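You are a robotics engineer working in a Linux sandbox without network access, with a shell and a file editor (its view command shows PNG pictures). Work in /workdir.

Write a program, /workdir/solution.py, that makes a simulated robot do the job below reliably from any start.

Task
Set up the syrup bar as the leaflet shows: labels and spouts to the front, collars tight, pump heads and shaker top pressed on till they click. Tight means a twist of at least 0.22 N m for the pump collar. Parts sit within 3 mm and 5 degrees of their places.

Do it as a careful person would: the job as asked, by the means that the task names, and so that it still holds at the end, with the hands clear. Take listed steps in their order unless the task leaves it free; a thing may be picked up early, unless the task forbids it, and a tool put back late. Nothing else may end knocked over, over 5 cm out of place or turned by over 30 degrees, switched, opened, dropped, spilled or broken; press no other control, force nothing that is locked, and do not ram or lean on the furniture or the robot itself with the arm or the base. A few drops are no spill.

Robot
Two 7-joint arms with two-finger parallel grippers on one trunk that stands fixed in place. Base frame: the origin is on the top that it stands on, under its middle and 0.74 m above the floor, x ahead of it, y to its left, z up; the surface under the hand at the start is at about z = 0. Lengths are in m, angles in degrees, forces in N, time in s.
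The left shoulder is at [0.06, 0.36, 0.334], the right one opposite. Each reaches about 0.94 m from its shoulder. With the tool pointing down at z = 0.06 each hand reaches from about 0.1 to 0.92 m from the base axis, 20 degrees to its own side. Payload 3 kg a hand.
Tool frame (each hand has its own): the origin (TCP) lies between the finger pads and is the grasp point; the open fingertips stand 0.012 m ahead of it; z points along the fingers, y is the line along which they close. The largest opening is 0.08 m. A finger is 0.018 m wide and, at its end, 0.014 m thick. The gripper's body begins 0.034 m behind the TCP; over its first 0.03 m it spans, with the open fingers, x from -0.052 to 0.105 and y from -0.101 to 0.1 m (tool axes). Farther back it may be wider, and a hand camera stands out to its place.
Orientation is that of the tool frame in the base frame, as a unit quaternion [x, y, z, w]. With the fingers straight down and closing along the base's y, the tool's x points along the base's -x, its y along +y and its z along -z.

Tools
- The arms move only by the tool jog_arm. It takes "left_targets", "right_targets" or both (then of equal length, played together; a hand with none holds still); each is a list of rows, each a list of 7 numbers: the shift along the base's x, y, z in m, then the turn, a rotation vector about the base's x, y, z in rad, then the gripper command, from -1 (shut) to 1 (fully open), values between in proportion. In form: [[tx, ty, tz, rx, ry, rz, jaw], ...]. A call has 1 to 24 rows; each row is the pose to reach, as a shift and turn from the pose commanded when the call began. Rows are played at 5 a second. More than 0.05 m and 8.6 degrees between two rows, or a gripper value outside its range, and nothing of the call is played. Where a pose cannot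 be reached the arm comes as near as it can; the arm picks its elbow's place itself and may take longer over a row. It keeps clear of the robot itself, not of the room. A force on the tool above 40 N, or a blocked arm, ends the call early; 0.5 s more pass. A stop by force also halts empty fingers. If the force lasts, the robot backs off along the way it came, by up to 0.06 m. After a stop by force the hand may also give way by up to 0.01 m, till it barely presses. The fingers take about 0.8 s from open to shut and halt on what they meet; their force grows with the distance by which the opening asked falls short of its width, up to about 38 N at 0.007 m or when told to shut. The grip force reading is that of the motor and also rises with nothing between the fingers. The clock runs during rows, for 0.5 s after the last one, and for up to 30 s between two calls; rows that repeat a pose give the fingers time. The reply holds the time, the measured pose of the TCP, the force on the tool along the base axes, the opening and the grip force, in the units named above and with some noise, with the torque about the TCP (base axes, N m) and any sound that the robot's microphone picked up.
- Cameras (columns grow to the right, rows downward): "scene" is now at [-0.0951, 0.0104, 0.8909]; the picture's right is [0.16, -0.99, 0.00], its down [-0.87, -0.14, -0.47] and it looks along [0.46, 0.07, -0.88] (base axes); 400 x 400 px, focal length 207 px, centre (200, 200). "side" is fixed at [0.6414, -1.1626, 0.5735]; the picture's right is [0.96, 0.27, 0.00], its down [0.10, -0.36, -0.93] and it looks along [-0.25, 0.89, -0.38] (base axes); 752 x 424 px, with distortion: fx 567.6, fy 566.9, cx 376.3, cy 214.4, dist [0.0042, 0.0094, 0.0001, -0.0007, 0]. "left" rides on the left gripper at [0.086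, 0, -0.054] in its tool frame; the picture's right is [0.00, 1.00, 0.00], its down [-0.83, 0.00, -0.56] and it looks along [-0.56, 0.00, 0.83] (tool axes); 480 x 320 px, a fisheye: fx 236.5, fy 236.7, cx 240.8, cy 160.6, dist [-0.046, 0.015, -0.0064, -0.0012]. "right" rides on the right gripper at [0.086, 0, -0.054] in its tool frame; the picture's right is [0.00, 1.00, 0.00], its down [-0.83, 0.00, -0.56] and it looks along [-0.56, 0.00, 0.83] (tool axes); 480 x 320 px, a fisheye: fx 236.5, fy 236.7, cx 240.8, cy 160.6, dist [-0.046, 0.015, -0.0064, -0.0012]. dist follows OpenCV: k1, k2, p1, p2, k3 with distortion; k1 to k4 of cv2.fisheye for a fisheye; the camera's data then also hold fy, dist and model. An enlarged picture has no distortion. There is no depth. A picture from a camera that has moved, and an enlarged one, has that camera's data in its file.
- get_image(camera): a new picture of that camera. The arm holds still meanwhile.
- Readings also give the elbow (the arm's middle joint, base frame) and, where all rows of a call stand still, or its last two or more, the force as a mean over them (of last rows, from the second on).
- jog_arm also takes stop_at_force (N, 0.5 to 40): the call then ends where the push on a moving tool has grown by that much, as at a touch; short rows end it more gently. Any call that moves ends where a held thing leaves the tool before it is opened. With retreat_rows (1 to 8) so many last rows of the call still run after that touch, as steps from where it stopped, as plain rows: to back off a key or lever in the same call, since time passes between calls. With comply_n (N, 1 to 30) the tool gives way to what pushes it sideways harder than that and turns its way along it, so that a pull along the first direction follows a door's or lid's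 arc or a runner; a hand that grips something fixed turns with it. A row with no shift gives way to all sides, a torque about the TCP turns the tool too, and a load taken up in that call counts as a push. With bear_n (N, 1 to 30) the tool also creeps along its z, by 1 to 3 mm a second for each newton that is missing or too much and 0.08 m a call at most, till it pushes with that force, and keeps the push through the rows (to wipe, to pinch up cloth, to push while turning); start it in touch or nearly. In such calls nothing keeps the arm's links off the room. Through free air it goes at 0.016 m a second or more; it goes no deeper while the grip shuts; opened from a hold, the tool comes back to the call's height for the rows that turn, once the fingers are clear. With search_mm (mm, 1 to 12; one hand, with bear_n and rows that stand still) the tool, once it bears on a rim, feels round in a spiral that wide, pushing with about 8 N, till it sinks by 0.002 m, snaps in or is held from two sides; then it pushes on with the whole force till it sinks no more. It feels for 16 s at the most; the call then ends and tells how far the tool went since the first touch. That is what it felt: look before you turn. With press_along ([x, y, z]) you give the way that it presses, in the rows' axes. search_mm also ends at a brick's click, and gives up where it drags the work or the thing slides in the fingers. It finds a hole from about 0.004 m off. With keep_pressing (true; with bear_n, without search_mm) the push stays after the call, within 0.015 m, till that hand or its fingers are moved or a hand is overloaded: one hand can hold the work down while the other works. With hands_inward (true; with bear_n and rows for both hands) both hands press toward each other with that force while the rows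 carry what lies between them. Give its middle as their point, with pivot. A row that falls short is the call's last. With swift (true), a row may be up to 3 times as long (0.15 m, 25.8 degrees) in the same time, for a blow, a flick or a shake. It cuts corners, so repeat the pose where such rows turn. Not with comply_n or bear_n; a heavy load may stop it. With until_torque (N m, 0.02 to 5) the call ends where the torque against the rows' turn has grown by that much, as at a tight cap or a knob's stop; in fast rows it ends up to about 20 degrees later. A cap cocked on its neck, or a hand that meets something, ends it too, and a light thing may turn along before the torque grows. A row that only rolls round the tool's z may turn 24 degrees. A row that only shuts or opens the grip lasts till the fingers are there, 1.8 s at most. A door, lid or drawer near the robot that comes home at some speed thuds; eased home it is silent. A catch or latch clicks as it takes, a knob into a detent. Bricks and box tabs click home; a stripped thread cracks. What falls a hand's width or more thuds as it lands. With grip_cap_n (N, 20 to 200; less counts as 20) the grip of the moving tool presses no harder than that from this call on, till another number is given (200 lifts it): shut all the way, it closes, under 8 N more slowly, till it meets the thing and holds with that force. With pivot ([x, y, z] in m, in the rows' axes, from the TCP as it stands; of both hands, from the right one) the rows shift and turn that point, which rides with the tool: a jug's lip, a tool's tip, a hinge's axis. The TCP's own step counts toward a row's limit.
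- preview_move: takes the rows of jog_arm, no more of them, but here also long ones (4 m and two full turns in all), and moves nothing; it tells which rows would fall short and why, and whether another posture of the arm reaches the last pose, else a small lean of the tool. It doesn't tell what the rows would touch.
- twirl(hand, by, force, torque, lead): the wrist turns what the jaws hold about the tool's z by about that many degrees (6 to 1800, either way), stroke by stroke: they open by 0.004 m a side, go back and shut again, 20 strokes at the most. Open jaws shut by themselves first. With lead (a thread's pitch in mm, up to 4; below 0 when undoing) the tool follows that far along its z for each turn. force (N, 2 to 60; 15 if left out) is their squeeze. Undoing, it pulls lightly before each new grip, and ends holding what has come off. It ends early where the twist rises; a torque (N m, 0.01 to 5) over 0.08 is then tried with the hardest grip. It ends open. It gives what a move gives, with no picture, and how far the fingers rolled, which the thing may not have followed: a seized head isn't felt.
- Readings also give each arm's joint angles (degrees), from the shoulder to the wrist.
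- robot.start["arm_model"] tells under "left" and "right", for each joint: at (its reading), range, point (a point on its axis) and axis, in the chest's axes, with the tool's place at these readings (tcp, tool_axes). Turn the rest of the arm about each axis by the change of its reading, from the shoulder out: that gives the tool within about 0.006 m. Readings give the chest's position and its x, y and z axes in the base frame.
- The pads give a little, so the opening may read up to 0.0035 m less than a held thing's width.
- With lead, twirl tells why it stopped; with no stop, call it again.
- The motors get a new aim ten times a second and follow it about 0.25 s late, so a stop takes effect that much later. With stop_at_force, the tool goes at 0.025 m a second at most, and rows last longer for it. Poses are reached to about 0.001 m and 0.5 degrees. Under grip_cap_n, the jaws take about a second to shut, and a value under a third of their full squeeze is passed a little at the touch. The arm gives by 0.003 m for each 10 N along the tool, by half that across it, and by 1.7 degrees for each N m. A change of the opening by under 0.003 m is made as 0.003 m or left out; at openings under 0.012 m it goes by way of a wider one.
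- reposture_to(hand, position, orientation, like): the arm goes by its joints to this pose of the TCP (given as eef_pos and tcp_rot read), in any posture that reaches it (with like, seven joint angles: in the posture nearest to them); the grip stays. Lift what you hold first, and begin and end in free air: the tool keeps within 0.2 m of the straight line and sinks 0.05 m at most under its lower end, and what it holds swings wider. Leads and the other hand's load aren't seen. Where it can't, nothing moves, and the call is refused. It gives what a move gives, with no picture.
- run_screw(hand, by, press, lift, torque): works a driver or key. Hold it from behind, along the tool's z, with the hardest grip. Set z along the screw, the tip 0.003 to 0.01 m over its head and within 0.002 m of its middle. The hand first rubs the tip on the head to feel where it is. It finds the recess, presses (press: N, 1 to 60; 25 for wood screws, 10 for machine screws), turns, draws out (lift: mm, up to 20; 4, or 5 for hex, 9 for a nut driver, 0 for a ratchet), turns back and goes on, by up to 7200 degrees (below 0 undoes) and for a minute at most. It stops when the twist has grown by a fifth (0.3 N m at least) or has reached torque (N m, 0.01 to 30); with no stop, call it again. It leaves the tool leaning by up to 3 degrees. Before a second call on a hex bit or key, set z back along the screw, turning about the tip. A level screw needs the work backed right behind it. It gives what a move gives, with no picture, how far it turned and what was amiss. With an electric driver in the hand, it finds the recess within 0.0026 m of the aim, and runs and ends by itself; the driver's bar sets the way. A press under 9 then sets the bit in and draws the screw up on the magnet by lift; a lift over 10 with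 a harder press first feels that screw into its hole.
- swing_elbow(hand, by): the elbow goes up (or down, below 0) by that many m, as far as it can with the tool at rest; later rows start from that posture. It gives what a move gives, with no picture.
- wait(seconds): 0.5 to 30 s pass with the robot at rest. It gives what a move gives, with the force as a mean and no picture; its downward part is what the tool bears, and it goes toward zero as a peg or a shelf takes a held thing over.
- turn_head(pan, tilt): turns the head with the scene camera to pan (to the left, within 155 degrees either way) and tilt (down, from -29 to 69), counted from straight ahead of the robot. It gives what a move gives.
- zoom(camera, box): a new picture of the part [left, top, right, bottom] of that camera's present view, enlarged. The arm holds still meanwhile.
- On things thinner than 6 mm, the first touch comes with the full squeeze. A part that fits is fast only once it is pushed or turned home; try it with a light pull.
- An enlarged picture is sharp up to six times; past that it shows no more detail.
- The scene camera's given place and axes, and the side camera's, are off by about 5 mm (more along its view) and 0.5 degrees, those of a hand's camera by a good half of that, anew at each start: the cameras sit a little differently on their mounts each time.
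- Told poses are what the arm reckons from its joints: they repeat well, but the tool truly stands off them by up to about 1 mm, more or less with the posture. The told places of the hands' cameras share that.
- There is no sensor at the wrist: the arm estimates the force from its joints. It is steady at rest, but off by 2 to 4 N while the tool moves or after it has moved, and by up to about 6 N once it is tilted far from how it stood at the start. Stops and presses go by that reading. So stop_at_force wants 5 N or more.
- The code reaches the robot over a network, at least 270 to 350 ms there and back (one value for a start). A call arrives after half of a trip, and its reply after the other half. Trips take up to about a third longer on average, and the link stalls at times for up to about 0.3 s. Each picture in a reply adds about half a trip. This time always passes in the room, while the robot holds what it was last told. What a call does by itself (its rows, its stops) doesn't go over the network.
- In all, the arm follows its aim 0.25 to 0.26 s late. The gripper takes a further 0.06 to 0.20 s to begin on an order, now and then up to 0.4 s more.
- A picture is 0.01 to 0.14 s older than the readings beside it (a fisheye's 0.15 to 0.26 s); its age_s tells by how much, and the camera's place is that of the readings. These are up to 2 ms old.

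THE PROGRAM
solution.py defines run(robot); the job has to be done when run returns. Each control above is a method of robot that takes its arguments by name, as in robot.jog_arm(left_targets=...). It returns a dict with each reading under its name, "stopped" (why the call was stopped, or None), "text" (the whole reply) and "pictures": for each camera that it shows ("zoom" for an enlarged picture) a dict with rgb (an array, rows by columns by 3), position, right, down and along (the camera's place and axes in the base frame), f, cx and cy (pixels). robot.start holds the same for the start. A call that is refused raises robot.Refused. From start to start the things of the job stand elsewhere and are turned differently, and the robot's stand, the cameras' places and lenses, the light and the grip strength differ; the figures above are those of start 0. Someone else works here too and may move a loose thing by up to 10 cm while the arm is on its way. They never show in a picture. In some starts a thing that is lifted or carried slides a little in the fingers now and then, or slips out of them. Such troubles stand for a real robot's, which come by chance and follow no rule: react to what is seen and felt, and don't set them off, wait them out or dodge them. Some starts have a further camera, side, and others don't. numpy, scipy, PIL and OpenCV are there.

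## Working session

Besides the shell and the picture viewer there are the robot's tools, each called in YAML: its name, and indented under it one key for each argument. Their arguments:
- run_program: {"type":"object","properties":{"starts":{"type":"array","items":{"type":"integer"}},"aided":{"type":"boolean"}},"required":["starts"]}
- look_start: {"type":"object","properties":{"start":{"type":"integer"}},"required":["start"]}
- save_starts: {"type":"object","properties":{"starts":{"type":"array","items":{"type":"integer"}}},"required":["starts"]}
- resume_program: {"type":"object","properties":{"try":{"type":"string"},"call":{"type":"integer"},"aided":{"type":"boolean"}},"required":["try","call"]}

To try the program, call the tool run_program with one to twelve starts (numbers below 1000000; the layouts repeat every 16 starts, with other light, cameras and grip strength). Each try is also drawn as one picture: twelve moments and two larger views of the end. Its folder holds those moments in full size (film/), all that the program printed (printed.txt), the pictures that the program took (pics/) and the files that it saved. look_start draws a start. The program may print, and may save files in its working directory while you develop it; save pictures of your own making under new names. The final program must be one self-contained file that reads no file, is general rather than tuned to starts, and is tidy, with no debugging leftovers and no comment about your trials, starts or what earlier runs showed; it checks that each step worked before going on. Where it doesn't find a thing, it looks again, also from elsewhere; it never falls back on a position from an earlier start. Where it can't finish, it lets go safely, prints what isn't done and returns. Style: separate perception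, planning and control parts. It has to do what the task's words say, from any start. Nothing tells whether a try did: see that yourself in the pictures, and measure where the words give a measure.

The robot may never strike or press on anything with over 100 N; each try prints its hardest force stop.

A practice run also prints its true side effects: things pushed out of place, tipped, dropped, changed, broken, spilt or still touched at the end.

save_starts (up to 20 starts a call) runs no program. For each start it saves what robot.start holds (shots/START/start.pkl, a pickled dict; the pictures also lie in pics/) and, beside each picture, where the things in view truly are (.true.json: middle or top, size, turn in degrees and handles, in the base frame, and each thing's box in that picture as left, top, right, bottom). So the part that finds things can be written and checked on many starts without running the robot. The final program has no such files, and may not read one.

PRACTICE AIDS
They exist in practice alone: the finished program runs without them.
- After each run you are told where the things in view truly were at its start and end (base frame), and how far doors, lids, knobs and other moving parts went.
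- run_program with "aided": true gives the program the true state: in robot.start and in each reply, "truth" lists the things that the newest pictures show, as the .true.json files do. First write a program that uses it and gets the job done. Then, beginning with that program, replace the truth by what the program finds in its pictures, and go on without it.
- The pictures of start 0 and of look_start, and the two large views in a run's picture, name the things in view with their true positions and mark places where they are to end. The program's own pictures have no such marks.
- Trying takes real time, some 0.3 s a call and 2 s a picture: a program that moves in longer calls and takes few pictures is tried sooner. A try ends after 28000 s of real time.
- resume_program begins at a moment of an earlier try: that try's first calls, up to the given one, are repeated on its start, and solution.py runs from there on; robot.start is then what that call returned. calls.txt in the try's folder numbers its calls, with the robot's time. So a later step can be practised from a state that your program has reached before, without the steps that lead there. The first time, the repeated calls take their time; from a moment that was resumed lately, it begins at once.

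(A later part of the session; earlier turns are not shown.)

```bash
cd /workdir; cat dev/p2b_find.py dev/p3_plan.py
```

```text
# ======================================================================================================
# Perception, part 2: finding the things on the table
# ======================================================================================================

WHOLE_AREA = np.array([[-0.02, 0.78], [-0.85, 0.85]])


@dataclass
class Paint:
    """The tint that a thing shows at the points `core` (its brightness, redness and blueness against the table's),
    and the share of its edges that can be made out from afar."""
    core: np.ndarray
    tint: tuple
    spread: tuple
    clarity: float = 0.62

    def likeness(self, colours, table):
        tints = (colours - table) @ [[1 / 3, 1, 0], [1 / 3, -1, -1], [1 / 3, 0, 1]]
        return np.exp(-0.5 * (tints - self.tint) ** 2 @ np.power(self.spread, -2)).astype(np.float32)


def lattice(xs, ys, zs):
    return np.stack(np.meshgrid(xs, ys, zs), -1).reshape(-1, 3)


def rings(z, *radii):
    return np.vstack([circle(radius, z, 12)[:, :3] for radius in radii])


FLASK_CORE = lattice((-0.02, 0.02), (-0.02, 0.02), (0.04, 0.06, 0.08, 0.09, 0.1))
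PAINTS = {
    STAND: Paint(lattice(np.linspace(-0.18, 0.18, 12), (-0.05, 0, 0.05), [0.03]), (-0.8, 0, 0.1), (0.35, 0.17, 0.14), 0.5),
    RACK: Paint(lattice((-0.1, -0.052, 0, 0.052, 0.1), (-0.015, 0, 0.015), [RACK_Z]), (-0.1, 0.12, -0.17), (0.3, 0.08, 0.08), 0.72),
    TROUGH: Paint(lattice(np.linspace(-0.13, 0.13, 9), (-0.01, 0, 0.01), [0.02]), (0.1, -0.07, 0.13), (0.45, 0.12, 0.09), 0.56),
    FLASKS[0]: Paint(FLASK_CORE, (0.05, 0, -0.2), (0.3, 0.07, 0.08)),
    FLASKS[1]: Paint(FLASK_CORE, (-0.86, 0.14, 0.02), (0.35, 0.16, 0.1)),
    FLASKS[2]: Paint(FLASK_CORE, (-0.72, 0.6, 0.15), (0.35, 0.22, 0.12)),
    FLASKS[3]: Paint(FLASK_CORE, (-0.5, -0.45, -0.32), (0.35, 0.2, 0.17)),
    SHAKER: Paint(rings(0.03, 0.007, 0.014, 0.02), (-0.07, 0.23, 0.14), (0.3, 0.12, 0.08), 0.38),
    HEAD: Paint(rings(0.02, 0.007), (-0.75, -0.1, 0.17), (0.35, 0.12, 0.1), 0.7),
    COLLAR: Paint(rings(0.017, 0.012), (-0.15, 0.12, -0.54), (0.45, 0.15, 0.2), 0.75),
    TOP: Paint(rings(0.0177, 0.01, 0.018), (0.1, -0.08, 0.14), (0.6, 0.15, 0.12), 0.48),
}


def plan_view(picture, z, step, area):
    """The picture's colours on a level grid at height z, the grid's points, and which of them it shows."""
    x, y = (np.arange(low, high, step) for low, high in area)
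    points = np.stack([*np.meshgrid(x, y), np.full((len(y), len(x)), z)], -1)
    uv = picture.project(points)
    coarse = points[::4, ::4]
    covered = hidden(coarse.reshape(-1, 3), picture.eye, picture.blockers).reshape(coarse.shape[:2])
    shown = picture.shows(uv) & ~np.repeat(np.repeat(covered, 4, 0), 4, 1)[:len(y), :len(x)]
    blur = 0.4 * step / picture.grain(points.mean((0, 1)))
    return sample(picture.tones(blur).image, uv), points, shown


def table_colour(picture, area):
    colours, _, shown = plan_view(picture, 0, 0.004, area)
    return np.median(colours[shown] if shown.any() else colours.reshape(-1, 3), axis=0)


def table_edges(picture, table):
    """The table's area, from where its colour ends at the sides and from the dark gap at its far edge."""
    colours, points, shown = plan_view(picture, 0, 0.004, np.array([[0.3, 0.92], [-1.0, 1.0]]))
    x, y = points[0, :, 0], points[:, 0, 1]
    plain = Paint(None, (-0.1, 0, 0), (0.45, 0.12, 0.15)).likeness(colours, table) > 0.25
    share = (plain & shown)[:, x < 0.75].sum(1) / shown[:, x < 0.75].sum(1).clip(1)
    left = y[(y > 0.42) & ((ndimage.maximum_filter1d(share, 15, origin=-7) < 0.2) | (y == y[-1]))][0]
    brightness = np.median(colours[(y > left - 1.0) & (y < left)].mean(-1), axis=0)
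    far = x[x > 0.7][np.gradient(brightness)[x > 0.7].argmin()]
    return np.array([[WHOLE_AREA[0, 0], far], [WHOLE_AREA[1, 0], left]])


def lid_template(shape, yaw, step, half):
    """Layers that correlate with edge directions along the lid's outline and with the right colour inside it."""
    rows, spin = np.vstack(shape.creases), np.exp(1j * yaw)
    rows = rows[np.abs(rows[:, 2] - shape.lid) < 0.0025]
    edge, along, core = ((v[:, 0] + 1j * v[:, 1]) * spin for v in (rows, rows[:, 3:], PAINTS[shape].core))
    template = np.zeros((2 * half + 1, 2 * half + 1, 3), np.float32)
    for layer, (places, weights) in enumerate(((edge, -(along ** 2).real), (edge, -(along ** 2).imag), (core, 0.5))):
        cells = tuple(np.round(v / step).astype(int) + half for v in (places.imag, places.real))
        np.add.at(template[..., layer], cells, weights / max(1, len(places)))
    return template


def lid_matches(shape, picture, area, table):
    """Upright poses within the area at which the picture looks most like the shape's lid, the best first."""
    step = max(np.clip(shape.radius / 30, 0.0008, 0.003), picture.grain(np.r_[area.mean(1), 0]))
    half = int(shape.radius / step) + 1
    colours, points, shown = plan_view(picture, shape.lid, step, area + [-half * step, half * step])
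    if shown.sum() < 100:
        return
    image = cv2.GaussianBlur(colours, (0, 0), 0.6)
    noise = np.median(np.linalg.norm(np.diff(image, axis=1), axis=-1)[shown[:, 1:]]) + 0.004
    likeness = PAINTS[shape].likeness(cv2.GaussianBlur(colours, (0, 0), 0.0015 / step), table) * shown
    layers = cv2.GaussianBlur(np.dstack([Tones(image, noise, 1).edges * shown[..., None], likeness]), (0, 0), 0.6)
    likely = cv2.dilate(cv2.GaussianBlur(likeness, (0, 0), 0.005 / step), np.ones((int(max(0.025, shape.radius) / step),) * 2)) > 0.35
    patches = ndimage.find_objects(ndimage.label(likely[half:-half, half:-half])[0])
    points, best = points[half:-half, half:-half], np.zeros(np.subtract(shown.shape, 2 * half), np.float32)
    best_yaw = np.zeros(best.shape)
    for yaw in np.linspace(0, shape.symmetry, int(shape.symmetry * half / 2.5) + 1, endpoint=False):
        template = lid_template(shape, yaw, step, half)
        for patch in patches:
            score = cv2.matchTemplate(layers[tuple(slice(s.start, s.stop + 2 * half) for s in patch)], template, cv2.TM_CCORR)
            best_yaw[patch][score > best[patch]], best[patch] = yaw, np.maximum(best[patch], score)
    while best.max() > 0.2:
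        cell = np.unravel_index(best.argmax(), best.shape)
        yield upright(*points[cell][:2], 0, best_yaw[cell])
        cv2.circle(best, (int(cell[1]), int(cell[0])), int(min(1.5 * shape.radius, 0.035) / step), 0, -1)


def spot(shape, picture, area, count, taken=(), freedom=RESTING):
    """Sightings (score, pose) of the shape standing within the area and clear of the solids `taken`, the surest first."""
    table, paint, found = table_colour(picture, area), PAINTS[shape], []
    for T in lid_matches(shape, picture, area, table):
        if len(taken) and distances(taken, apply(T, paint.core * [1, 1, 0] + 0.01 * UP)).min() < 0:
            continue
        yaws = (0, np.pi) if shape is STAND else (0,)
        fit = max((locate(shape, T @ upright(0, 0, 0, yaw), picture, 0.009, 0, freedom) for yaw in yaws), key=lambda fit: fit.support)
        colour = np.median(sample(picture.tones(1).image, picture.project(apply(fit.pose, paint.core))), axis=0)
        share = fit.count / len(Outline(shape, fit.pose, picture, whole=True).points)
        found.append((fit.support / paint.clarity * paint.likeness(colour, table) ** 0.3 * min(1, share / 0.7), fit.pose))
        if sum(score > 0.9 for score, _ in found) >= count or len(found) == count + 8:
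            break
    return sorted(found, key=lambda sighting: -sighting[0])


def spot_leaflet(picture, area):
    guesses = [upright(0.56, area[1, 1] - 0.65, 0, yaw) for yaw in np.arange(-115, -64, 2.5) * DEG]
    starts = search(LEAFLET, guesses, grid_of(0.006, (0.16, 0, 0), (0, 0.35, 0)), picture, 0.006, 2)
    return max((locate(LEAFLET, start, picture, 0.035, 2 * DEG) for start in starts), key=lambda fit: fit.support)


def label_signs(T, picture):
    """For each face of a flask that the picture shows well (by quarter turns from its front): how much it looks like
    the label, which has dark lettering on paper under a coloured band."""
    x, z = np.arange(-0.015, 0.015, 0.0004), np.arange(0.036, 0.086, 0.0004)
    signs = {}
    for quarter in range(4):
        face = T @ upright(0, 0, 0, quarter * np.pi / 2)
        points = apply(face, lattice(x, [-0.025], z)).reshape(len(x), len(z), 3)
        uv, probes = picture.project(points), points[::12, ::12].reshape(-1, 3)
        facing = unit(picture.eye - points.mean((0, 1))) @ -face[:3, 1]
        if facing > 0.27 and picture.shows(uv).all() and hidden(probes, picture.eye, picture.blockers).mean() < 0.2:
            colours = sample(picture.tones(0.7).image, uv)
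            strokes = cv2.morphologyEx(colours.mean(-1), cv2.MORPH_BLACKHAT, np.ones((1, 31)))
            paper, band = (np.median(colours[:, np.abs(z - height) < 0.004], axis=(0, 1)) for height in (0.067, 0.081))
            signs[quarter] = np.sqrt(np.percentile(strokes[:, np.abs(z - 0.054) < 0.009], 90) * max(0.0, (paper - band).max()))
    return signs


# ======================================================================================================
# Planning, part 1: kinematics, clearance, postures and ways
# ======================================================================================================

# Modified Denavit-Hartenberg rows (a, d, cos alpha, sin alpha) of the arm, and the tool on its last link.
LINKS = [(0, 0.333, 1, 0), (0, 0, 0, -1), (0, 0.316, 0, 1), (0.0825, 0, 0, 1), (-0.0825, 0.384, 0, -1),
         (0, 0, 0, 1), (0.088, 0, 0, 1)]
TOOL_ON_WRIST = pose((0, 0, 0.207), turn("z", np.pi))
EASY_POSTURE = np.array([0, 0, 0, -120, 0, 120, 0]) * DEG
STRETCHED = -42 * DEG
JOINT_WEIGHTS = np.array([1.0, 1.5, 1.0, 1.5, 1.0, 1.0, 0.4])

# Balls (link, x, y, z, radius) that cover the arm; link 8 is the tool. The first ones stay round the shoulder.
SHOULDER_BALLS = 8
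ARM_BALLS = np.array([
    (0, 0, 0, 0.05, 0.085), (0, -0.08, 0, 0.04, 0.08),
    (1, 0, -0.065, 0, 0.064), (1, 0, -0.03, -0.05, 0.062), (1, 0, 0, -0.12, 0.06), (1, 0, 0, -0.19, 0.06),
    (2, 0, 0, 0.065, 0.064), (2, 0, -0.05, 0.03, 0.062), (2, 0, -0.12, 0, 0.06), (2, 0, -0.18, 0, 0.06),
    (3, 0, 0, -0.09, 0.06), (3, 0.035, 0.02, -0.045, 0.058), (3, 0.0825, 0.055, 0, 0.057),
    (4, 0, 0, 0.055, 0.057), (4, -0.045, 0.04, 0.025, 0.058), (4, -0.0825, 0.09, 0, 0.06),
    (5, 0, 0, -0.23, 0.06), (5, 0, 0.03, -0.18, 0.055), (5, 0, 0.07, -0.13, 0.04), (5, 0, 0.085, -0.07, 0.042),
    (5, 0, 0.075, 0, 0.056),
    (6, 0, 0, -0.005, 0.056), (6, 0.088, 0.035, 0, 0.05), (6, 0.088, -0.015, 0, 0.05),
    (7, 0, 0, 0.07, 0.048), (8, 0, -0.058, -0.122, 0.032)])
HAND_BALLS = np.array(
    [(8, 0, y, z, 0.025) for y in np.linspace(-0.079, 0.079, 7) for z in (-0.057, -0.078)]
    + [(8, -0.036, y, z, 0.017) for y in (-0.02, 0, 0.02) for z in (-0.056, -0.08)]
    + [(8, 0.088, 0, -0.056, 0.021), (8, 0.06, 0, -0.075, 0.014), (8, 0.035, 0, -0.09, 0.016)])
FINGER_BALLS = np.array([(8, 0, 0.007, 0.003, 0.01), (8, 0, 0.01, -0.011, 0.011), (8, 0, 0.013, -0.026, 0.013)])
ARM_MARGIN, HAND_MARGIN, POST_MARGIN, JOINT_MARGIN = 0.008, 0.002, 0.01, 4 * DEG
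WIDE_BERTH, NARROW_BERTH = 0.035, 0.015
# The robot makes no move by the joints that brings this ball of the forearm so near to that one of the other shoulder.
FOREARM_BALL, SHOULDER_BALL, SHOULDER_BERTH = 19, 6, 0.3

HEAD_POST = [cylinder(0.058, (0, 0.09)), box((-0.115, 0.075), (-0.03, 0.03), (0.085, 0.12)),
             Solid(pose((-0.095, 0, 0.39), turn("y", -17.5 * DEG)), (0, 0, 0.3), 0.028),
             Solid(pose((-0.15, 0, 0.8), turn("y", 10 * DEG)), (0, 0, 0.18), 0.07)]


def link_pose(i, angle):
    a, d, ca, sa = LINKS[i]
    c, s = np.cos(angle), np.sin(angle)
    T = np.zeros(np.shape(angle) + (4, 4))
    T[..., 0, 0], T[..., 0, 1], T[..., 0, 3] = c, -s, a
    T[..., 1, 0], T[..., 1, 1], T[..., 1, 2], T[..., 1, 3] = s * ca, c * ca, -sa, -d * sa
    T[..., 2, 0], T[..., 2, 1], T[..., 2, 2], T[..., 2, 3] = s * sa, c * sa, ca, d * ca
    T[..., 3, 3] = 1
    return T


class Arm:
    """Kinematics of one arm. Postures are rows of seven angles in the convention of LINKS."""

    def __init__(self, hand, model):
        side = -1 if hand == "left" else 1
        self.hand = hand
        self.sign = np.array([side, 1, side, -1, side, -1, side])
        self.zero = np.array([0, 0, 0, 0, 0, np.pi, 0])
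        self.base = pose((*model["point"][0][:2], 0.001))
        self.low, self.high = np.sort(self.from_readings(np.array(model["range"]).T), axis=0)

    def from_readings(self, readings):
        return np.radians(readings) * self.sign + self.zero

    def to_readings(self, q):
        return np.degrees((q - self.zero) * self.sign)

    def frames(self, q):
        chain = [np.broadcast_to(self.base, q.shape[:-1] + (4, 4))]
        for i in range(7):
            chain.append(chain[-1] @ link_pose(i, q[..., i]))
        return np.stack(chain + [chain[-1] @ TOOL_ON_WRIST], -3)

    def tool(self, q):
        return self.frames(q)[..., 8, :, :]

    @staticmethod
    def jacobian(frames):
        axes = frames[..., 1:8, :3, 2]
        levers = frames[..., 8:, :3, 3] - frames[..., 1:8, :3, 3]
        return np.swapaxes(np.concatenate([np.cross(axes, levers), axes], -1), -1, -2)

    def joint_room(self, q):
        return np.minimum(q - self.low, self.high - q).min(-1)

    def postures(self, T, spacing=14 * DEG):
        """Postures that put the tool at T, in closed form for a sweep of the last joint."""
        q7 = np.linspace(self.low[6], self.high[6], 329)
        wrist = inverse(self.base) @ T @ inverse(TOOL_ON_WRIST) @ np.linalg.inv(link_pose(6, q7))
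        shoulder = np.einsum("nji,nj->ni", wrist[:, :3, :3], [0, 0, LINKS[0][1]] - wrist[:, :3, 3])
        offset, upper, fore = LINKS[3][0], LINKS[2][1], LINKS[4][1]
        a, b = np.hypot(offset, upper), np.hypot(offset, fore)
        bend = (a * a + b * b - (shoulder ** 2).sum(1)) / (2 * a * b)
        q4 = np.arccos(np.clip(bend, -1, 1)) - np.pi - np.arctan(offset / upper) - np.arctan(offset / fore)
        seen = np.linalg.inv(link_pose(3, q4) @ link_pose(4, 0 * q4)) @ [0, 0, -upper, 1]
        slant = seen[:, 2] / np.hypot(shoulder[:, 0], shoulder[:, 1])
        found = []
        for branch in (1, -1):
            q6 = np.arctan2(shoulder[:, 0], shoulder[:, 1]) + branch * np.arccos(np.clip(slant, -1, 1))
            w = np.einsum("nij,nj->ni", link_pose(5, q6)[:, :3, :3], shoulder)
            q5 = np.arctan2(seen[:, 1], seen[:, 0]) - np.arctan2(w[:, 1], w[:, 0])
            R = wrist[:, :3, :3] @ np.swapaxes((link_pose(3, q4) @ link_pose(4, q5) @ link_pose(5, q6))[:, :3, :3], 1, 2)
            for k in (1, -1):
                q = np.stack([np.arctan2(k * R[:, 1, 2], k * R[:, 0, 2]), k * np.arccos(np.clip(R[:, 2, 2], -1, 1)),
                              np.arctan2(k * R[:, 2, 1], -k * R[:, 2, 0]), q4, q5, q6, q7], 1)
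                found.append(q[(np.abs(bend) < 1) & (np.abs(slant) < 1)])
        q = (np.concatenate(found) - self.low) % (2 * np.pi) + self.low
        q = q[self.joint_room(q) > JOINT_MARGIN]
        travelled = np.cumsum(np.linalg.norm(np.diff(q, axis=0, prepend=q[:1]), axis=1))
        return q[np.unique(travelled // spacing, return_index=True)[1]]

    def step_to(self, q, T):
        """One least-motion step of postures q toward the tool pose T, and how far off they were."""
        frames = self.frames(q)
        tool = frames[..., 8, :, :]
        error = np.concatenate([T[..., :3, 3] - tool[..., :3, 3],
                                np.cross(tool[..., :3, :3], T[..., :3, :3], axis=-2).sum(-1) / 2], -1)
        J = self.jacobian(frames)
        Jt = np.swapaxes(J, -1, -2)
        step = (Jt @ np.linalg.solve(J @ Jt + 1e-5 * np.eye(6), error[..., None]))[..., 0]
        return q + step, np.linalg.norm(error * [1, 1, 1, 0.2, 0.2, 0.2], axis=-1)

    def follow(self, q, poses):
        """The postures (steps, n, 7) that straight moves through `poses` lead to, and which ones keep up."""
        trail, keeps_up = [q], np.ones(len(q), bool)
        for A, B in zip(poses, poses[1:]):
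            shift, spin = B[:3, 3] - A[:3, 3], rotation_between(A, B)
            count = int(max(np.linalg.norm(shift) / 0.03, np.linalg.norm(spin) / (10 * DEG))) + 1
            for t in np.arange(1, count + 1) / count:
                T = pose(A[:3, 3] + t * shift, Rotation.from_rotvec(t * spin).as_matrix() @ A[:3, :3])
                q, error = self.step_to(self.step_to(q, T)[0], T)
                keeps_up &= (error < 0.005) & (np.abs(q - trail[-1]).max(-1) < 25 * DEG)
                trail.append(q)
        return np.array(trail), keeps_up

    def balls(self, q, table):
        frames = self.frames(q)[..., table[:, 0].astype(int), :3, :]
        return (frames[..., :3] @ table[:, 1:4, None])[..., 0] + frames[..., 3]


class Space:
    """What one arm, with its opening and load, has to keep clear of, and how far the load may lean on its way."""

    def __init__(self, arm, solids, other_arm, other_q, opening=0.08, load=(), max_lean=np.pi):
        fingers = FINGER_BALLS + [0, 0, opening / 2, 0, 0]
        self.arm, self.solids, self.max_lean = arm, list(solids), max_lean
        self.table = np.vstack([ARM_BALLS, HAND_BALLS, fingers, fingers * [1, 1, -1, 1, 1], np.reshape(load, (-1, 5))])
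        self.radii = self.table[:, 4]
        self.margins = np.zeros(len(self.table))
        self.margins[:len(ARM_BALLS) + len(HAND_BALLS)] = HAND_MARGIN
        self.margins[:len(ARM_BALLS)] = ARM_MARGIN
        self.moving = np.arange(len(self.table)) >= SHOULDER_BALLS
        self.feet = np.array([apply(base, ARM_BALLS[0, 1:4]) for base in (arm.base, other_arm.base)])
        other = np.vstack([ARM_BALLS, HAND_BALLS[::3], [(8, 0, y, -0.012, 0.03) for y in (-0.04, 0.04)]])
        self.other_centres, self.other_radii = other_arm.balls(other_q, other), self._guarded(other)

    @staticmethod
    def _guarded(table):
        """The radii within which the robot does not let its moving parts come near these balls."""
        return table[:, 4] + np.where((table[:, 0] <= 1) & (np.abs(table[:, 2]) < 0.01), 0.023, 0.016)

    def clearances(self, q):
        """The least room, beyond the margins, of the arm's links and of the hand with its load."""
        centres = self.arm.balls(q, self.table).astype(np.float32)
        links = self.table[:, 0]
        room = distances(self.solids, centres).min(-1) - self.margins
        robot = np.minimum(distances(HEAD_POST, centres).min(-1) - POST_MARGIN, self._gaps(centres, self.other_centres, self.other_radii))
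        for near, far in ((links <= 1, links >= 5), (links == 2, links >= 6), (links == 3, links >= 8)):
            gaps = self._gaps(centres[..., far, :], centres[..., near, :], self._guarded(self.table[near]))
            robot[..., far] = np.minimum(robot[..., far], gaps)
        room = np.minimum(room, robot) - self.radii
        return room[..., self.moving & (links < 7)].min(-1), room[..., links >= 7].min(-1)

    @staticmethod
    def _gaps(points, centres, radii):
        squares = ((points ** 2).sum(-1)[..., None] + (centres ** 2).sum(-1)[..., None, :]
                   - 2 * points @ np.swapaxes(centres, -1, -2))
        return (np.sqrt(np.maximum(squares, 0)) - radii).min(-1)

    def rate(self, q, poses):
        """A cost for each start posture of going straight through `poses`; infinite where it can't."""
        trail, keeps_up = self.arm.follow(q, poses)
        joints = self.arm.joint_room(trail).min(0)
        cost = np.full(len(q), np.inf)
        ok = np.flatnonzero(keeps_up & (joints > JOINT_MARGIN) & (trail[..., 3].max(0) < STRETCHED))
        if len(ok):
            trail = trail[:, ok]
            links, hand = (room.min(0) for room in self.clearances(trail))
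            agility = np.linalg.svd(self.arm.jacobian(self.arm.frames(trail[[0, -1]])), compute_uv=False)[..., -1].min(0)
            forearm = self.arm.balls(trail[[0, -1]], ARM_BALLS[[FOREARM_BALL]])[..., 0, :]
            cramped = np.linalg.norm(forearm - self.other_centres[SHOULDER_BALL], axis=-1).min(0) < SHOULDER_BERTH
            feet = (self._gaps(self.arm.balls(trail, HAND_BALLS), self.feet, ARM_BALLS[0, 4]) - HAND_BALLS[:, 4]).min((0, 2))
            value = (1.5 * cramped + 250 * np.clip(0.036 - feet, 0, 1)
                     + 3 * np.clip(1 - links / 0.06, 0, 1) ** 2 + 2 * np.clip(1 - hand / 0.02, 0, 1) ** 2
                     + 3 * np.clip(1 - joints[ok] / (25 * DEG), 0, 1) ** 2 + 3 * np.clip(1 - agility / 0.1, 0, 1) ** 2
                     + 0.25 * (((trail[0] - EASY_POSTURE) * [0.6, 0.7, 1, 0.3, 1.2, 0.5, 0.5]) ** 2).sum(-1))
            cost[ok] = np.where((links > 0) & (hand > 0) & (agility > 0.025), value, np.inf)
        return cost

    def allows(self, q, poses):
        return bool(np.isfinite(self.rate(q[None], poses)[0]))

    def best_postures(self, poses, near=None):
        """(cost, start posture) for going straight through `poses`, the best first."""
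        q = self.arm.postures(poses[0])
        if len(q):
            q = q[np.minimum(*self.clearances(q)) > 0]
        if not len(q):
            return []
        cost = self.rate(q, poses)
        if near is not None:
            cost = cost + 0.15 * np.abs(q - near).max(-1)
        return [(cost[i], q[i]) for i in np.argsort(cost) if np.isfinite(cost[i])]

    def leg_is_free(self, start, goal, margin):
        """Whether a straight move of the joints is clear and keeps the tool near its line and its lean."""
        t = np.linspace(0, 1, int(np.abs(goal - start).max() / (2.5 * DEG)) + 3)[:, None]
        q = start + t * (goal - start)
        tools = self.arm.tool(q)
        points = tools[:, :3, 3]
        line = unit(points[-1] - points[0])
        along = np.clip((points - points[0]) @ line, 0, np.linalg.norm(points[-1] - points[0]))
        gravity = tools[:, 2, :3]
        if (np.linalg.norm(points - points[0] - along[:, None] * line, axis=1).max() > 0.15
                or points[:, 2].min() < min(points[0, 2], points[-1, 2]) - 0.035
                or (gravity @ gravity[0]).min() < np.cos(self.max_lean)):
            return False
        ramp = np.minimum(t, 1 - t)[:, 0] * np.abs(goal - start).max() / (20 * DEG)
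        for room, wanted, gain in zip(self.clearances(q), (0.015, margin), (0.008, margin)):
            at_ends = np.where(t[:, 0] < 0.5, room[0], room[-1])
            if (room < np.minimum(wanted, at_ends - 0.002 + gain * ramp)).any():
                return False
        return True

    def _above(self, q):
        """The posture q, and those that a free move straight up from it leads to."""
        found = [q]
        for rise in (0.06, 0.13, 0.2):
            T = self.arm.tool(q)
            trail, keeps_up = self.arm.follow(q[None], [T, raised(T, rise)])
            if keeps_up[0] and self.arm.joint_room(trail[-1, 0]) > JOINT_MARGIN and self.leg_is_free(q, trail[-1, 0], 0.0):
                found.append(trail[-1, 0])
        return found

    def _milestones(self, start, goal, count, spread):
        """Postures in free air about the line from start to goal, with the wrist bent so that a load stays upright."""
        chance = np.random.default_rng(count)
        t = np.clip(chance.uniform(-0.1, 1.1, (count, 1)), 0, 1)
        q = start + t * (goal - start) + chance.normal(0, spread, (count, 7)) * chance.uniform(0.2, 1, (count, 1)) / JOINT_WEIGHTS ** 0.5
        up = unit(np.hstack([1 - t, t]) @ self.arm.tool(np.array([start, goal]))[:, 2, :3])
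        for _ in range(5):
            frames = self.arm.frames(q)
            error = np.cross((frames[:, 8, :3, :3] @ up[..., None])[..., 0], UP)
            q[:, 4:6] += np.clip((np.linalg.pinv(np.swapaxes(frames[:, 5:7, :2, 2], 1, 2)) @ error[:, :2, None])[..., 0], -0.5, 0.5)
        q = q[(np.linalg.norm(error, axis=1) < 0.02) & (self.arm.joint_room(q) > JOINT_MARGIN)]
        links, hand = self.clearances(q)
        return q[(links > 0.02) & (hand > NARROW_BERTH + 0.005)]

    def _route(self, nodes):
        """The shortest free chain of near postures from the first node to the second, or None."""
        lengths, others = cKDTree(nodes * JOINT_WEIGHTS).query(nodes * JOINT_WEIGHTS, min(16, len(nodes)))
        crowding = 1 + 2 * np.clip(1 - np.minimum(*self.clearances(nodes)) / 0.06, 0, 1)
        graph = csr_matrix(((lengths * crowding[:, None] + 1e-6).ravel(), others.ravel(), np.arange(len(nodes) + 1) * others.shape[1]))
        graph, checked = graph.maximum(graph.T), set()
        for _ in range(120):
            costs, after = dijkstra(graph, indices=1, return_predecessors=True)
            if costs[0] > 1e5:
                return None
            chain = [0]
            while chain[-1] != 1:
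                chain.append(after[chain[-1]])
            legs = set(zip(chain, chain[1:])) - checked
            blocked = [(i, j) for i, j in legs if not self.leg_is_free(nodes[i], nodes[j], NARROW_BERTH)]
            if not blocked:
                return nodes[chain]
            checked |= legs
            for i, j in blocked:
                graph[i, j] = graph[j, i] = 1e6
        return None

    def _straightened(self, chain):
        way, here = [], 0
        while here < len(chain) - 1:
            here = next((k for k in range(len(chain) - 1, here + 1, -1) if self.leg_is_free(chain[here], chain[k], WIDE_BERTH)), here + 1)
            way.append(chain[here])
        return way

    def way(self, start, goal):
        """Postures to pass through from start to goal by straight moves of the joints, or None."""
        if self.leg_is_free(start, goal, WIDE_BERTH):
            return [goal]
        starts, goals = self._above(start), self._above(goal)
        for i, j in sorted(np.ndindex(len(starts), len(goals)), key=sum)[1:]:
            if self.leg_is_free(starts[i], goals[j], WIDE_BERTH):
                return [starts[i]] * (i > 0) + [goals[j]] + [goal] * (j > 0)
        for count, spread in ((600, 0.4), (3000, 0.7)):
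            milestones = self._milestones(starts[-1], goals[-1], count, spread)
            chain = self._route(np.vstack([start, goal, *starts[1:], *goals[1:], milestones]))
            if chain is not None:
                return self._straightened(chain)
        return None


def arm_shadow(arm, q, last_link=8):
    """Solids that stand for the arm, up to a link, where it hides things from a camera."""
    table = np.vstack([ARM_BALLS, HAND_BALLS[::2]])
    table = table[table[:, 0] <= last_link]
    return [cylinder(radius, span(centre[2], 0.6 * radius), *centre[:2]) for centre, radius in zip(arm.balls(q, table), table[:, 4])]
```

```bash
cd /workdir; cat dev/p3b_grasp.py dev/p4_move.py
```

```text
# ======================================================================================================
# Planning, part 2: the room, the places of the parts, and which hand takes what and how
# ======================================================================================================

STANDOFF = 0.07
SPINS = np.arange(0, 360, 30) * DEG
TILTS = tuple(np.radians([0, -15, 15, -30, 27, -45]))
PARKS = {hand: [np.array([swing, -10, 0, -50, 0, 60, 0]) * DEG for swing in swings]
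         for hand, swings in (("left", (-25, -30, 15)), ("right", (0, 35, -15)))}


@dataclass(eq=False)
class Thing:
    """`signs` tells for the faces of a flask seen so far how much each looks like its label; `carrier` is the thing
    that this one sits in or on."""
    shape: Shape
    pose: np.ndarray
    signs: dict = field(default_factory=dict)
    carrier: "Thing" = None
    put_by: bool = False
    placed: bool = False


class Room:
    """The table's area between the walls, the things on it, those that are not where they were, and the height up
    to which unknown things may stand."""

    def __init__(self):
        self.area, self.things, self.lost, self.unknown_height = WHOLE_AREA.copy(), [], [], 0.0

    def bulk(self, without=()):
        return [solid for thing in self.things if thing not in without for solid in moved(thing.shape.bulk, thing.pose)]

    def blockers(self, without=()):
        return [solid for thing in self.things if thing not in without for solid in moved(thing.shape.opaque, thing.pose)]

    def solids(self, without=()):
        far, left = self.area[:, 1]
        return [box((-1, 2), (-2, 2), (-1, self.unknown_height)), box((far, 2), (-2, 2), (-1, 3)),
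                box((-1, 2), (left, 2), (-1, 3))] + self.bulk(without)

    def all(self, shape):
        return [thing for thing in self.things if thing.shape is shape]

    def has_room_for(self, shape, T):
        return ((apply(T, shape.points)[:, :2] < self.area[:, 1] - 0.005).all()
                and distances(self.bulk(), T[:3, 3] + 0.01 * UP).min() > min(shape.radius, 0.014))

    def pile(self, thing):
        """The thing with all that it carries."""
        return [thing] + [part for rider in self.things + self.lost if rider.carrier is thing for part in self.pile(rider)]

    def move(self, thing, T):
        change = T @ inverse(thing.pose)
        for part in self.pile(thing):
            part.pose = change @ part.pose

    def lose(self, thing):
        pile = self.pile(thing)
        self.lost += [part for part in pile if part in self.things]
        self.things = [part for part in self.things if part not in pile]

    def add(self, shape, T):
        """Enters a thing that has been found; a lost one comes back with what it carried."""
        thing = next((thing for thing in self.lost if thing.shape is shape), None)
        if thing is None:
            thing = Thing(shape, T)
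            self.things += [thing] + [Thing(PUMP, T @ upright(x, 0, RACKED_Z), carrier=thing) for x in RACK_HOLES if shape is RACK]
            return thing
        if shape is RACK and T[:3, 0] @ thing.pose[:3, 0] < 0:
            T = T @ upright(0, 0, 0, np.pi)
        self.move(thing, T)
        self.things += self.pile(thing)
        self.lost = [part for part in self.lost if part not in self.things]
        return thing


@dataclass(eq=False)
class Site:
    """The place of a part: `seat` in the frame of the part at the site `base`. It meets that part `entry` above its
    seat, a light push brings it down to `rest`, and both are measured with it held at each of the heights `looks`."""
    name: str
    shape: Shape
    base: "Site" = None
    seat: tuple = (0, 0, 0)
    entry: float = 0.0
    looks: tuple = ()
    rest: float = 0.0
    thing: Thing = None

    @property
    def stand(self):
        return self.base.stand if self.base else self.thing

    @property
    def pose(self):
        return upright(*apply(self.base.thing.pose, self.seat), yaw_of(self.stand.pose))

    @property
    def targets(self):
        """The poses that are right for the part."""
        return turned_poses([self.pose]) if HOLDS[self.shape].round else [self.pose]


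def leaflet_steps(stand):
    """The sites in the order of the leaflet."""
    base = Site("stand", STAND, thing=stand)
    trough = Site("drip trough", TROUGH, base, (TROUGH_X, TROUGH_Y, FLOOR_Z), 0.006, (0.035, 0.01))
    flasks = [Site(shape.name, shape, base, (x, POCKET_Y, FLOOR_Z), 0.028, (0.058, 0.033)) for shape, x in zip(FLASKS, POCKET_X)]
    pumps = [Site(f"pump of the {flask.name}", PUMP, flask, (0, 0, 0.019), 0.028, (0.145, 0.048)) for flask in flasks]
    collars = [Site(f"collar of the {pump.base.name}", COLLAR, pump, (0, 0, COLLAR_Z), 0.028, (0.088,), 0.0145) for pump in pumps]
    heads = [Site(f"head of the {pump.base.name}", HEAD, pump, (0, 0, 0.145), 0.011, (0.045,), 0.0075) for pump in pumps]
    shaker = Site("sprinkle shaker", SHAKER, base, (RING_X, POCKET_Y, FLOOR_Z), 0.02, (0.05,))
    return [trough, *flasks, *pumps, *collars, *heads, shaker, Site("shaker top", TOP, shaker, (0, 0, 0.0575), 0.01, (0.05,), 0.004)]


@dataclass(eq=False)
class Hold:
    """How a shape is gripped. The fingertips reach down to `floor` in its frame, at the place `at`, where it is `width`
    wide; leaning fingers may stay `short` of that place. The hand may have any of the `headings` and `tilts` on it, and
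    it is the same after any of the turns `spins`. It is clear of its old place after rising by `lift`, and may lean
    by `max_lean` on its way."""
    floor: float
    width: float
    opening: float
    headings: tuple = (0.0,)
    spins: tuple = tuple(SPINS)
    tilts: tuple = TILTS
    at: tuple = (0.0, 0.0)
    short: float = 0.0
    lift: float = 0.04
    max_lean: float = 50 * DEG

    @property
    def round(self):
        return len(self.spins) > 2

    def fits(self, width):
        """Whether jaws that are shut down to this width hold the thing."""
        return max(self.width / 2, self.width - 0.005) < width < self.width + 0.004

    def grips(self, tilt):
        """Poses of the tool in the thing's frame."""
        height = self.floor + 0.012 * np.cos(tilt) + 0.009 * abs(np.sin(tilt))
        return [upright(*self.at, height, heading) @ tool_pose((-self.short * np.sign(tilt), 0, 0), 0, tilt) for heading in self.headings]


HOLDS = {
    TROUGH: Hold(0.008, 0.0015, 0.018, (0.0, np.pi), (0.0, np.pi), at=(0.0, -0.0192), lift=0.06),
    PUMP: Hold(0.1195, 0.012, 0.03, lift=0.14),
    COLLAR: Hold(0.003, 0.0368, 0.054, tilts=(0.0,)),
    HEAD: Hold(0.002, 0.028, 0.046, tuple(np.radians([90, -90, 70, 110, -70, -110, 55, 125, -55, -125])), (0.0,)),
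    SHAKER: Hold(0.032, 0.044, 0.062, max_lean=12 * DEG),
    TOP: Hold(0.002, 0.0464, 0.064),
    **{flask: Hold(0.116, 0.028, 0.05, tuple(SPINS), (0.0,), lift=0.06, max_lean=10 * DEG) for flask in FLASKS}}

# Holds for things that stand close to the robot's body or to other things. All but the trough's serve only to put them by.
MAKESHIFTS = {
    TROUGH: [replace(HOLDS[TROUGH], at=(x, -0.0192)) for x in (-0.05, 0.05)],
    COLLAR: [replace(HOLDS[COLLAR], tilts=TILTS[1:]), replace(HOLDS[COLLAR], floor=0.0015, tilts=TILTS[4:], short=0.01)],
    HEAD: [Hold(0.004, 0.069, 0.08, (0.0, np.pi), (0.0,), at=(0.0, -0.0205)),
           Hold(0.006, 0.008, 0.03, HOLDS[HEAD].headings[:2], (0.0,), at=(0.0, -0.049))],
    TOP: [replace(HOLDS[TOP], tilts=TILTS[4:], short=0.008)]}


@dataclass
class Load:
    """A thing in a hand, with its pose `held` in the tool's frame."""
    thing: Thing
    hold: Hold
    held: np.ndarray

    @property
    def grip(self):
        return inverse(self.held)

    def balls(self):
        """Balls on the tool that cover the thing."""
        rows = []
        for solid in moved(self.thing.shape.bulk, self.held):
            half = np.add(solid.half, (solid.radius, solid.radius, 0))
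            axis = half.argmax()
            radius = max(0.008, solid.radius if solid.radius and axis == 2 else np.linalg.norm(np.delete(half, axis)))
            end = max(0.0, half[axis] - 0.6 * radius)
            rows += [(8, *apply(solid.frame, along * np.eye(3)[axis]), radius) for along in np.linspace(-end, end, int(1.5 * end / radius) + 2)]
        return np.array(rows)


def turned_poses(poses):
    return [T @ upright(0, 0, 0, spin) for T in poses for spin in SPINS]


def view_pose(point, heading, tilt, distance):
    """The tool pose from which the hand camera looks straight at the point."""
    tool = tool_pose((0, 0, 0), heading, tilt)
    return shifted(tool, point - apply(tool @ CAMERA_ON_TOOL, distance * UP))


@dataclass
class Reach:
    """A hand goes along `path` from `posture`, while the other arm rests at `park`, within `space`."""
    cost: float
    hand: str
    path: list
    posture: np.ndarray
    park: np.ndarray
    space: Space


class Planner:
    """Chooses hands, grips and postures. `body` tells how the arms stand now; reaches like the `failed` ones are shunned."""

    def __init__(self, body, room):
        self.body, self.room, self.failed = body, room, []

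    def space(self, hand, other_posture, without=(), **load):
        arms = self.body.arms
        return Space(arms[hand], self.room.solids(without), arms[OTHER[hand]], other_posture, **load)

    def reaches(self, hand, paths, opening=0.08, without=(), near=None):
        """The ways of going along any of the paths, the best first."""
        near = self.body.posture(hand) if near is None else near
        crowded = apart(paths[0][0], self.body.arms[OTHER[hand]].base) < 0.35
        found = []
        for rank, park in enumerate(PARKS[OTHER[hand]][:3 if crowded else 1]):
            space = self.space(hand, park, without, opening=opening)
            for path in paths:
                handicap = 0.5 * (rank > 0) + 3 * sum(old.hand == hand and np.abs(old.path[0] - path[0]).max() < 0.1 for old in self.failed)
                found += [Reach(cost + handicap, hand, path, q, park, space) for cost, q in space.best_postures(path, near)[:2]]
            if any(reach.cost < 2.2 for reach in found):
                break
        return sorted(found, key=lambda reach: reach.cost)

    def change_cost(self, hand):
        """What it costs to use this hand if the other one has to be parked first."""
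        return 0.8 * (not any(self.body.is_at(OTHER[hand], park) for park in PARKS[OTHER[hand]]))

    def views(self, point, headings, distance, hands=HANDS, without=(), tilts=TILTS[:5]):
        """Reaches from which a hand camera has a free view of the point, the best first."""
        found, blockers = [], self.room.blockers(without)
        for tilt in tilts:
            if any(reach.cost < 1.5 + 3 * abs(tilt) for reach in found):
                continue
            tools = [view_pose(point, heading, tilt, distance) for heading in headings]
            paths = [[T] for T in tools if not hidden(point[None], (T @ CAMERA_ON_TOOL)[:3, 3], blockers)[0]]
            for hand in hands if paths else ():
                for reach in self.reaches(hand, paths):
                    shadow = arm_shadow(self.body.arms[hand], reach.posture, 5) + arm_shadow(self.body.arms[OTHER[hand]], reach.park)
                    if not hidden(point[None], (reach.path[0] @ CAMERA_ON_TOOL)[:3, 3], shadow)[0]:
                        found.append(replace(reach, cost=reach.cost + 3 * abs(tilt) + self.change_cost(hand)))
        return sorted(found, key=lambda reach: reach.cost)

    def pickings(self, hand, load):
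        grasps = [load.thing.pose @ upright(0, 0, 0, spin) @ load.grip for spin in load.hold.spins]
        return self.reaches(hand, [[backed(T, STANDOFF), T, raised(T, load.hold.lift)] for T in grasps], load.hold.opening)

    def placings(self, hand, load, targets, height, near=None):
        grasps = [target @ load.grip for target in targets]
        without = [load.thing] + (self.room.all(PUMP) if load.thing.shape is COLLAR else [])
        return self.reaches(hand, [[raised(T, height), T, backed(T, STANDOFF)] for T in grasps], load.hold.opening, without, near)

    def carrying(self, hand, other_posture, load):
        return self.space(hand, other_posture, [load.thing], opening=load.hold.width, load=load.balls(), max_lean=load.hold.max_lean)

    def connects(self, load, picking, placing):
        lifted = self.body.arms[picking.hand].follow(picking.posture[None], picking.path)[0][-1, 0]
        return self.carrying(picking.hand, placing.park, load).way(lifted, placing.posture) is not None

    def choices(self, thing, holds):
        """(handicap, hand, load) for each way of holding the thing, the most natural first."""
        found = []
        for hold in holds:
            for tilt in hold.tilts:
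                for rank, grip in enumerate(hold.grips(tilt)):
                    awkwardness = 4 * abs(tilt) + 0.2 * (rank // 2) * (thing.shape is HEAD) + 1.5 * (hold.at != holds[0].at or hold.short > 0)
                    found += [(awkwardness + self.change_cost(hand), hand, Load(thing, hold, inverse(grip))) for hand in HANDS]
        return sorted(found, key=lambda choice: choice[0])

    def transfer(self, thing, holds, targets, height, limit=np.inf):
        """The best (load, pickings) that cost less than `limit` for taking the thing to one of the target poses, or None."""
        best = None
        for handicap, hand, load in self.choices(thing, holds):
            picks = self.pickings(hand, load) if handicap + 1 < limit else []
            if picks and handicap + picks[0].cost < limit:
                for place in self.placings(hand, load, targets, height, picks[0].posture)[:3]:
                    cost = handicap + picks[0].cost + place.cost
                    if cost < limit and self.connects(load, picks[0], place):
                        best, limit = (load, picks), cost
        return best

    def within_reach(self, thing, holds):
        return any(self.pickings(hand, load) for _, hand, load in self.choices(thing, holds))

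    def free_spots(self, thing):
        """Upright poses where the thing can be put by, the roomiest first: on the bare table between the arms, or
        for a pump in its rack."""
        if thing.shape is PUMP:
            holes = [rack.pose @ upright(x, 0, RACKED_Z) for rack in self.room.all(RACK) for x in RACK_HOLES]
            return [T for T in holes if all(apart(T, pump.pose) > 0.02 for pump in self.room.all(PUMP) if pump is not thing)]
        points = lattice(np.arange(0.18, 0.56, 0.02), np.arange(-0.34, 0.35, 0.02), [0.01])
        points = points[points[:, 1] < self.room.area[1, 1] - 0.16]
        bases = [cylinder(0.2, (0, 0.3), *arm.base[:2, 3]) for arm in self.body.arms.values()]
        room = distances(self.room.bulk([thing]) + bases, points).min(1) - thing.shape.radius
        merit = np.minimum(room, 0.07) - 0.06 * np.linalg.norm(points[:, :2] - (0.3, 0), axis=1)
        spots = []
        for k in np.argsort(-merit):
            if room[k] > 0.02 and all(np.linalg.norm(points[k, :2] - spot[:2, 3]) > 0.07 for spot in spots):
                spots.append(upright(*points[k, :2]))
        return spots


# ======================================================================================================
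# Control, part 1: moves and pictures
# ======================================================================================================

GIVE = 0.0006


class Refusal(Trouble):
    """The robot would not make a move, and stands as it stood."""


class Body:
    """The arms and grippers, with their latest readings, the poses and openings last asked of them, and what was heard."""

    def __init__(self, robot):
        self.robot, self.readings = robot, robot.start
        self.arms = {hand: Arm(hand, robot.start["arm_model"][hand]) for hand in HANDS}
        self.jaws = {hand: 0.08 for hand in HANDS}
        self.aims = {hand: self.tool(hand) for hand in HANDS}
        self.sounds = []

    def call(self, name, **arguments):
        try:
            reply = getattr(self.robot, name)(**arguments)
        except self.robot.Refused as refusal:
            raise Refusal(f"{name} was refused: {refusal}") from None
        if "left_eef_pos" in reply:
            self.readings = reply
        self.sounds += [line for line in reply["text"].splitlines() if line.startswith("heard")]
        return reply

    def tool(self, hand):
        return pose(self.readings[hand + "_eef_pos"], Rotation.from_quat(self.readings[hand + "_tcp_rot"]).as_matrix())

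    def posture(self, hand):
        return self.arms[hand].from_readings(self.readings[hand + "_joint angles"])

    def is_at(self, hand, posture):
        return (np.abs(self.posture(hand) - posture).max() < 15 * DEG
                and np.abs(self.tool(hand) - self.arms[hand].tool(posture)).max() < 0.02)

    def width(self, hand):
        return self.readings[hand + "_width"]

    def jog(self, hand, steps, **options):
        """Plays rows of shifts and turns, with the jaws as they were last told."""
        rows = [[*map(float, step), self.jaws[hand] / 0.04 - 1] for step in steps]
        reply = self.call("jog_arm", **{hand + "_targets": rows}, **options)
        aim, last = self.aims[hand], np.array(rows[-1])
        aim = pose(aim[:3, 3] + last[:3], Rotation.from_rotvec(last[3:6]).as_matrix() @ aim[:3, :3])
        strayed = reply["stopped"] or "bear_n" in options or np.linalg.norm(aim[:3, 3] - self.tool(hand)[:3, 3]) > 0.003
        self.aims[hand] = self.tool(hand) if strayed else aim
        return reply

    def move(self, hand, T, stride=0.02, **options):
        """Goes straight to T in rows no longer than `stride`. Returns whether it got there unhindered."""
        aim = self.aims[hand]
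        change = np.r_[T[:3, 3] - aim[:3, 3], rotation_between(aim, T)]
        count = min(24, int(max(np.linalg.norm(change[:3]) / stride, np.linalg.norm(change[3:]) / (7.7 * DEG))) + 1)
        reply = self.jog(hand, np.arange(1, count + 1)[:, None] / count * change, **options)
        return not reply["stopped"] and np.linalg.norm(T[:3, 3] - self.tool(hand)[:3, 3]) < 0.008

    def glide(self, hand, T, stride=0.02, **options):
        """Goes straight to T through what ought to be free air."""
        if not self.move(hand, T, stride, **options):
            raise Trouble("the hand did not get through")

    def settle(self, hand, T, tolerance=0.0004, angle=0.5 * DEG):
        """Corrects what is left between the tool and T. The joints stick a little, so it goes by halves."""
        for _ in range(5):
            here = self.tool(hand)
            error = np.r_[T[:3, 3] - here[:3, 3], rotation_between(here, T)]
            if np.linalg.norm(error[:3] * [1, 1, 0.4]) < tolerance and np.linalg.norm(error[3:]) < angle:
                return
            self.jog(hand, [0.6 * error])

    def push_down(self, hand, travel, force):
        """Goes down slowly by `travel` and by what the arm then gives, or till it presses with the force."""
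        self.move(hand, raised(self.aims[hand], -travel - 0.003 - GIVE * force), 0.002, stop_at_force=force)

    def feel_for_hole(self, hand, force=12):
        self.jog(hand, np.zeros((3, 6)), bear_n=force, search_mm=4, press_along=[0, 0, -1])
        self.jog(hand, [[0, 0, GIVE * force / 2, 0, 0, 0]])

    def twirl(self, hand, **arguments):
        reply = self.call("twirl", hand=hand, **arguments)
        self.aims[hand], self.jaws[hand] = self.tool(hand), self.width(hand)
        return reply

    def heard(self, *sounds):
        return any(sound in line for line in self.sounds for sound in sounds)

    def grip(self, hand, opening):
        self.jaws[hand] = opening
        self.jog(hand, np.zeros((1, 6)))

    def reposture(self, hand, q):
        """Moves the joints straight to the posture. Returns whether the robot made that move."""
        arm, T = self.arms[hand], self.arms[hand].tool(q)
        for _ in range(3):
            with suppress(Refusal):
                reply = self.call("reposture_to", hand=hand, position=T[:3, 3].tolist(), like=arm.to_readings(q).tolist(),
                                  orientation=Rotation.from_matrix(T[:3, :3]).as_quat().tolist())
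                self.aims[hand] = self.tool(hand) if reply["stopped"] else T
                if reply["stopped"]:
                    raise Trouble(f"the arm stopped on its way: {reply['stopped']}")
                return True
        return False

    def hand_shadow(self, hand):
        """Solids that stand for a hand's palm and fingers in the view of its own camera."""
        solids, inner = [box(span(0, 0.02), span(0, 0.1), (-0.1, -0.034))], self.width(hand) / 2
        for side in (-1, 1):
            solids += [box(span(0, 0.0095), sorted((side * inner, side * (inner + 0.016))), (-0.009, 0.012)),
                       box(span(0, 0.0115), sorted((side * (inner + 0.002), side * (inner + 0.027))), (-0.04, -0.009))]
        return moved(solids, self.tool(hand))

    def shadow(self, camera):
        """Solids that stand for the parts of the robot that may be in a camera's view."""
        arms = [solid for hand in HANDS for solid in arm_shadow(self.arms[hand], self.posture(hand), 5 if hand == camera else 8)]
        return HEAD_POST[:2] + arms + (self.hand_shadow(camera) if camera in HANDS else [])


class Cameras:
    """Takes pictures, with what is known of the cameras' mounts and of what stands in their view."""

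    def __init__(self, body, room):
        self.body, self.room = body, room
        self.mounts = {camera: np.eye(4) for camera in (*HANDS, "scene")}
        self.lenses = {camera: Picture(body.readings["pictures"][camera], camera) for camera in self.mounts}

    def picture(self, data, camera, without=()):
        return Picture(data, camera, self.mounts[camera], self.body.shadow(camera) + self.room.blockers(without))

    def zoom(self, camera, low, high):
        return self.body.call("zoom", camera=camera, box=[int(v) for v in (*low, *high)])["pictures"]["zoom"]

    def overview(self):
        """The whole table in one picture, put together from enlarged tiles of the scene camera's view."""
        lens = self.lenses["scene"]
        side, middle = int(min(0.47 * lens.focal[0], lens.size[0] / 4)), lens.size // 2
        tiles = [[self.zoom("scene", middle + side * np.array([i, j]), middle + side * np.array([i + 1, j + 1]))
                  for i in range(-2, 2)] for j in (-1, 0)]
        rgb = np.vstack([np.hstack([tile["rgb"] for tile in row]) for row in tiles])
        return self.picture({**tiles[0][0], "rgb": rgb}, "scene")

    def closeup(self, hand, points, margin, without=()):
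        """An enlarged picture from a hand's camera that shows the points and a margin round them."""
        lens = self.lenses[hand]
        lens.pose = self.body.tool(hand) @ CAMERA_ON_TOOL @ self.mounts[hand]
        uv = lens.project(points)
        pixels = margin * lens.focal[0] / np.linalg.norm(points - lens.eye, axis=1, keepdims=True)
        low, high = (np.clip(corner, (70, 5), lens.size - (70, 5)) for corner in ((uv - pixels).min(0), (uv + pixels).max(0)))
        spare = np.maximum(60 - (high - low), 0) / 2
        return self.picture(self.zoom(hand, np.maximum(low - spare, 0), np.minimum(high + spare, lens.size)), hand, without)
```

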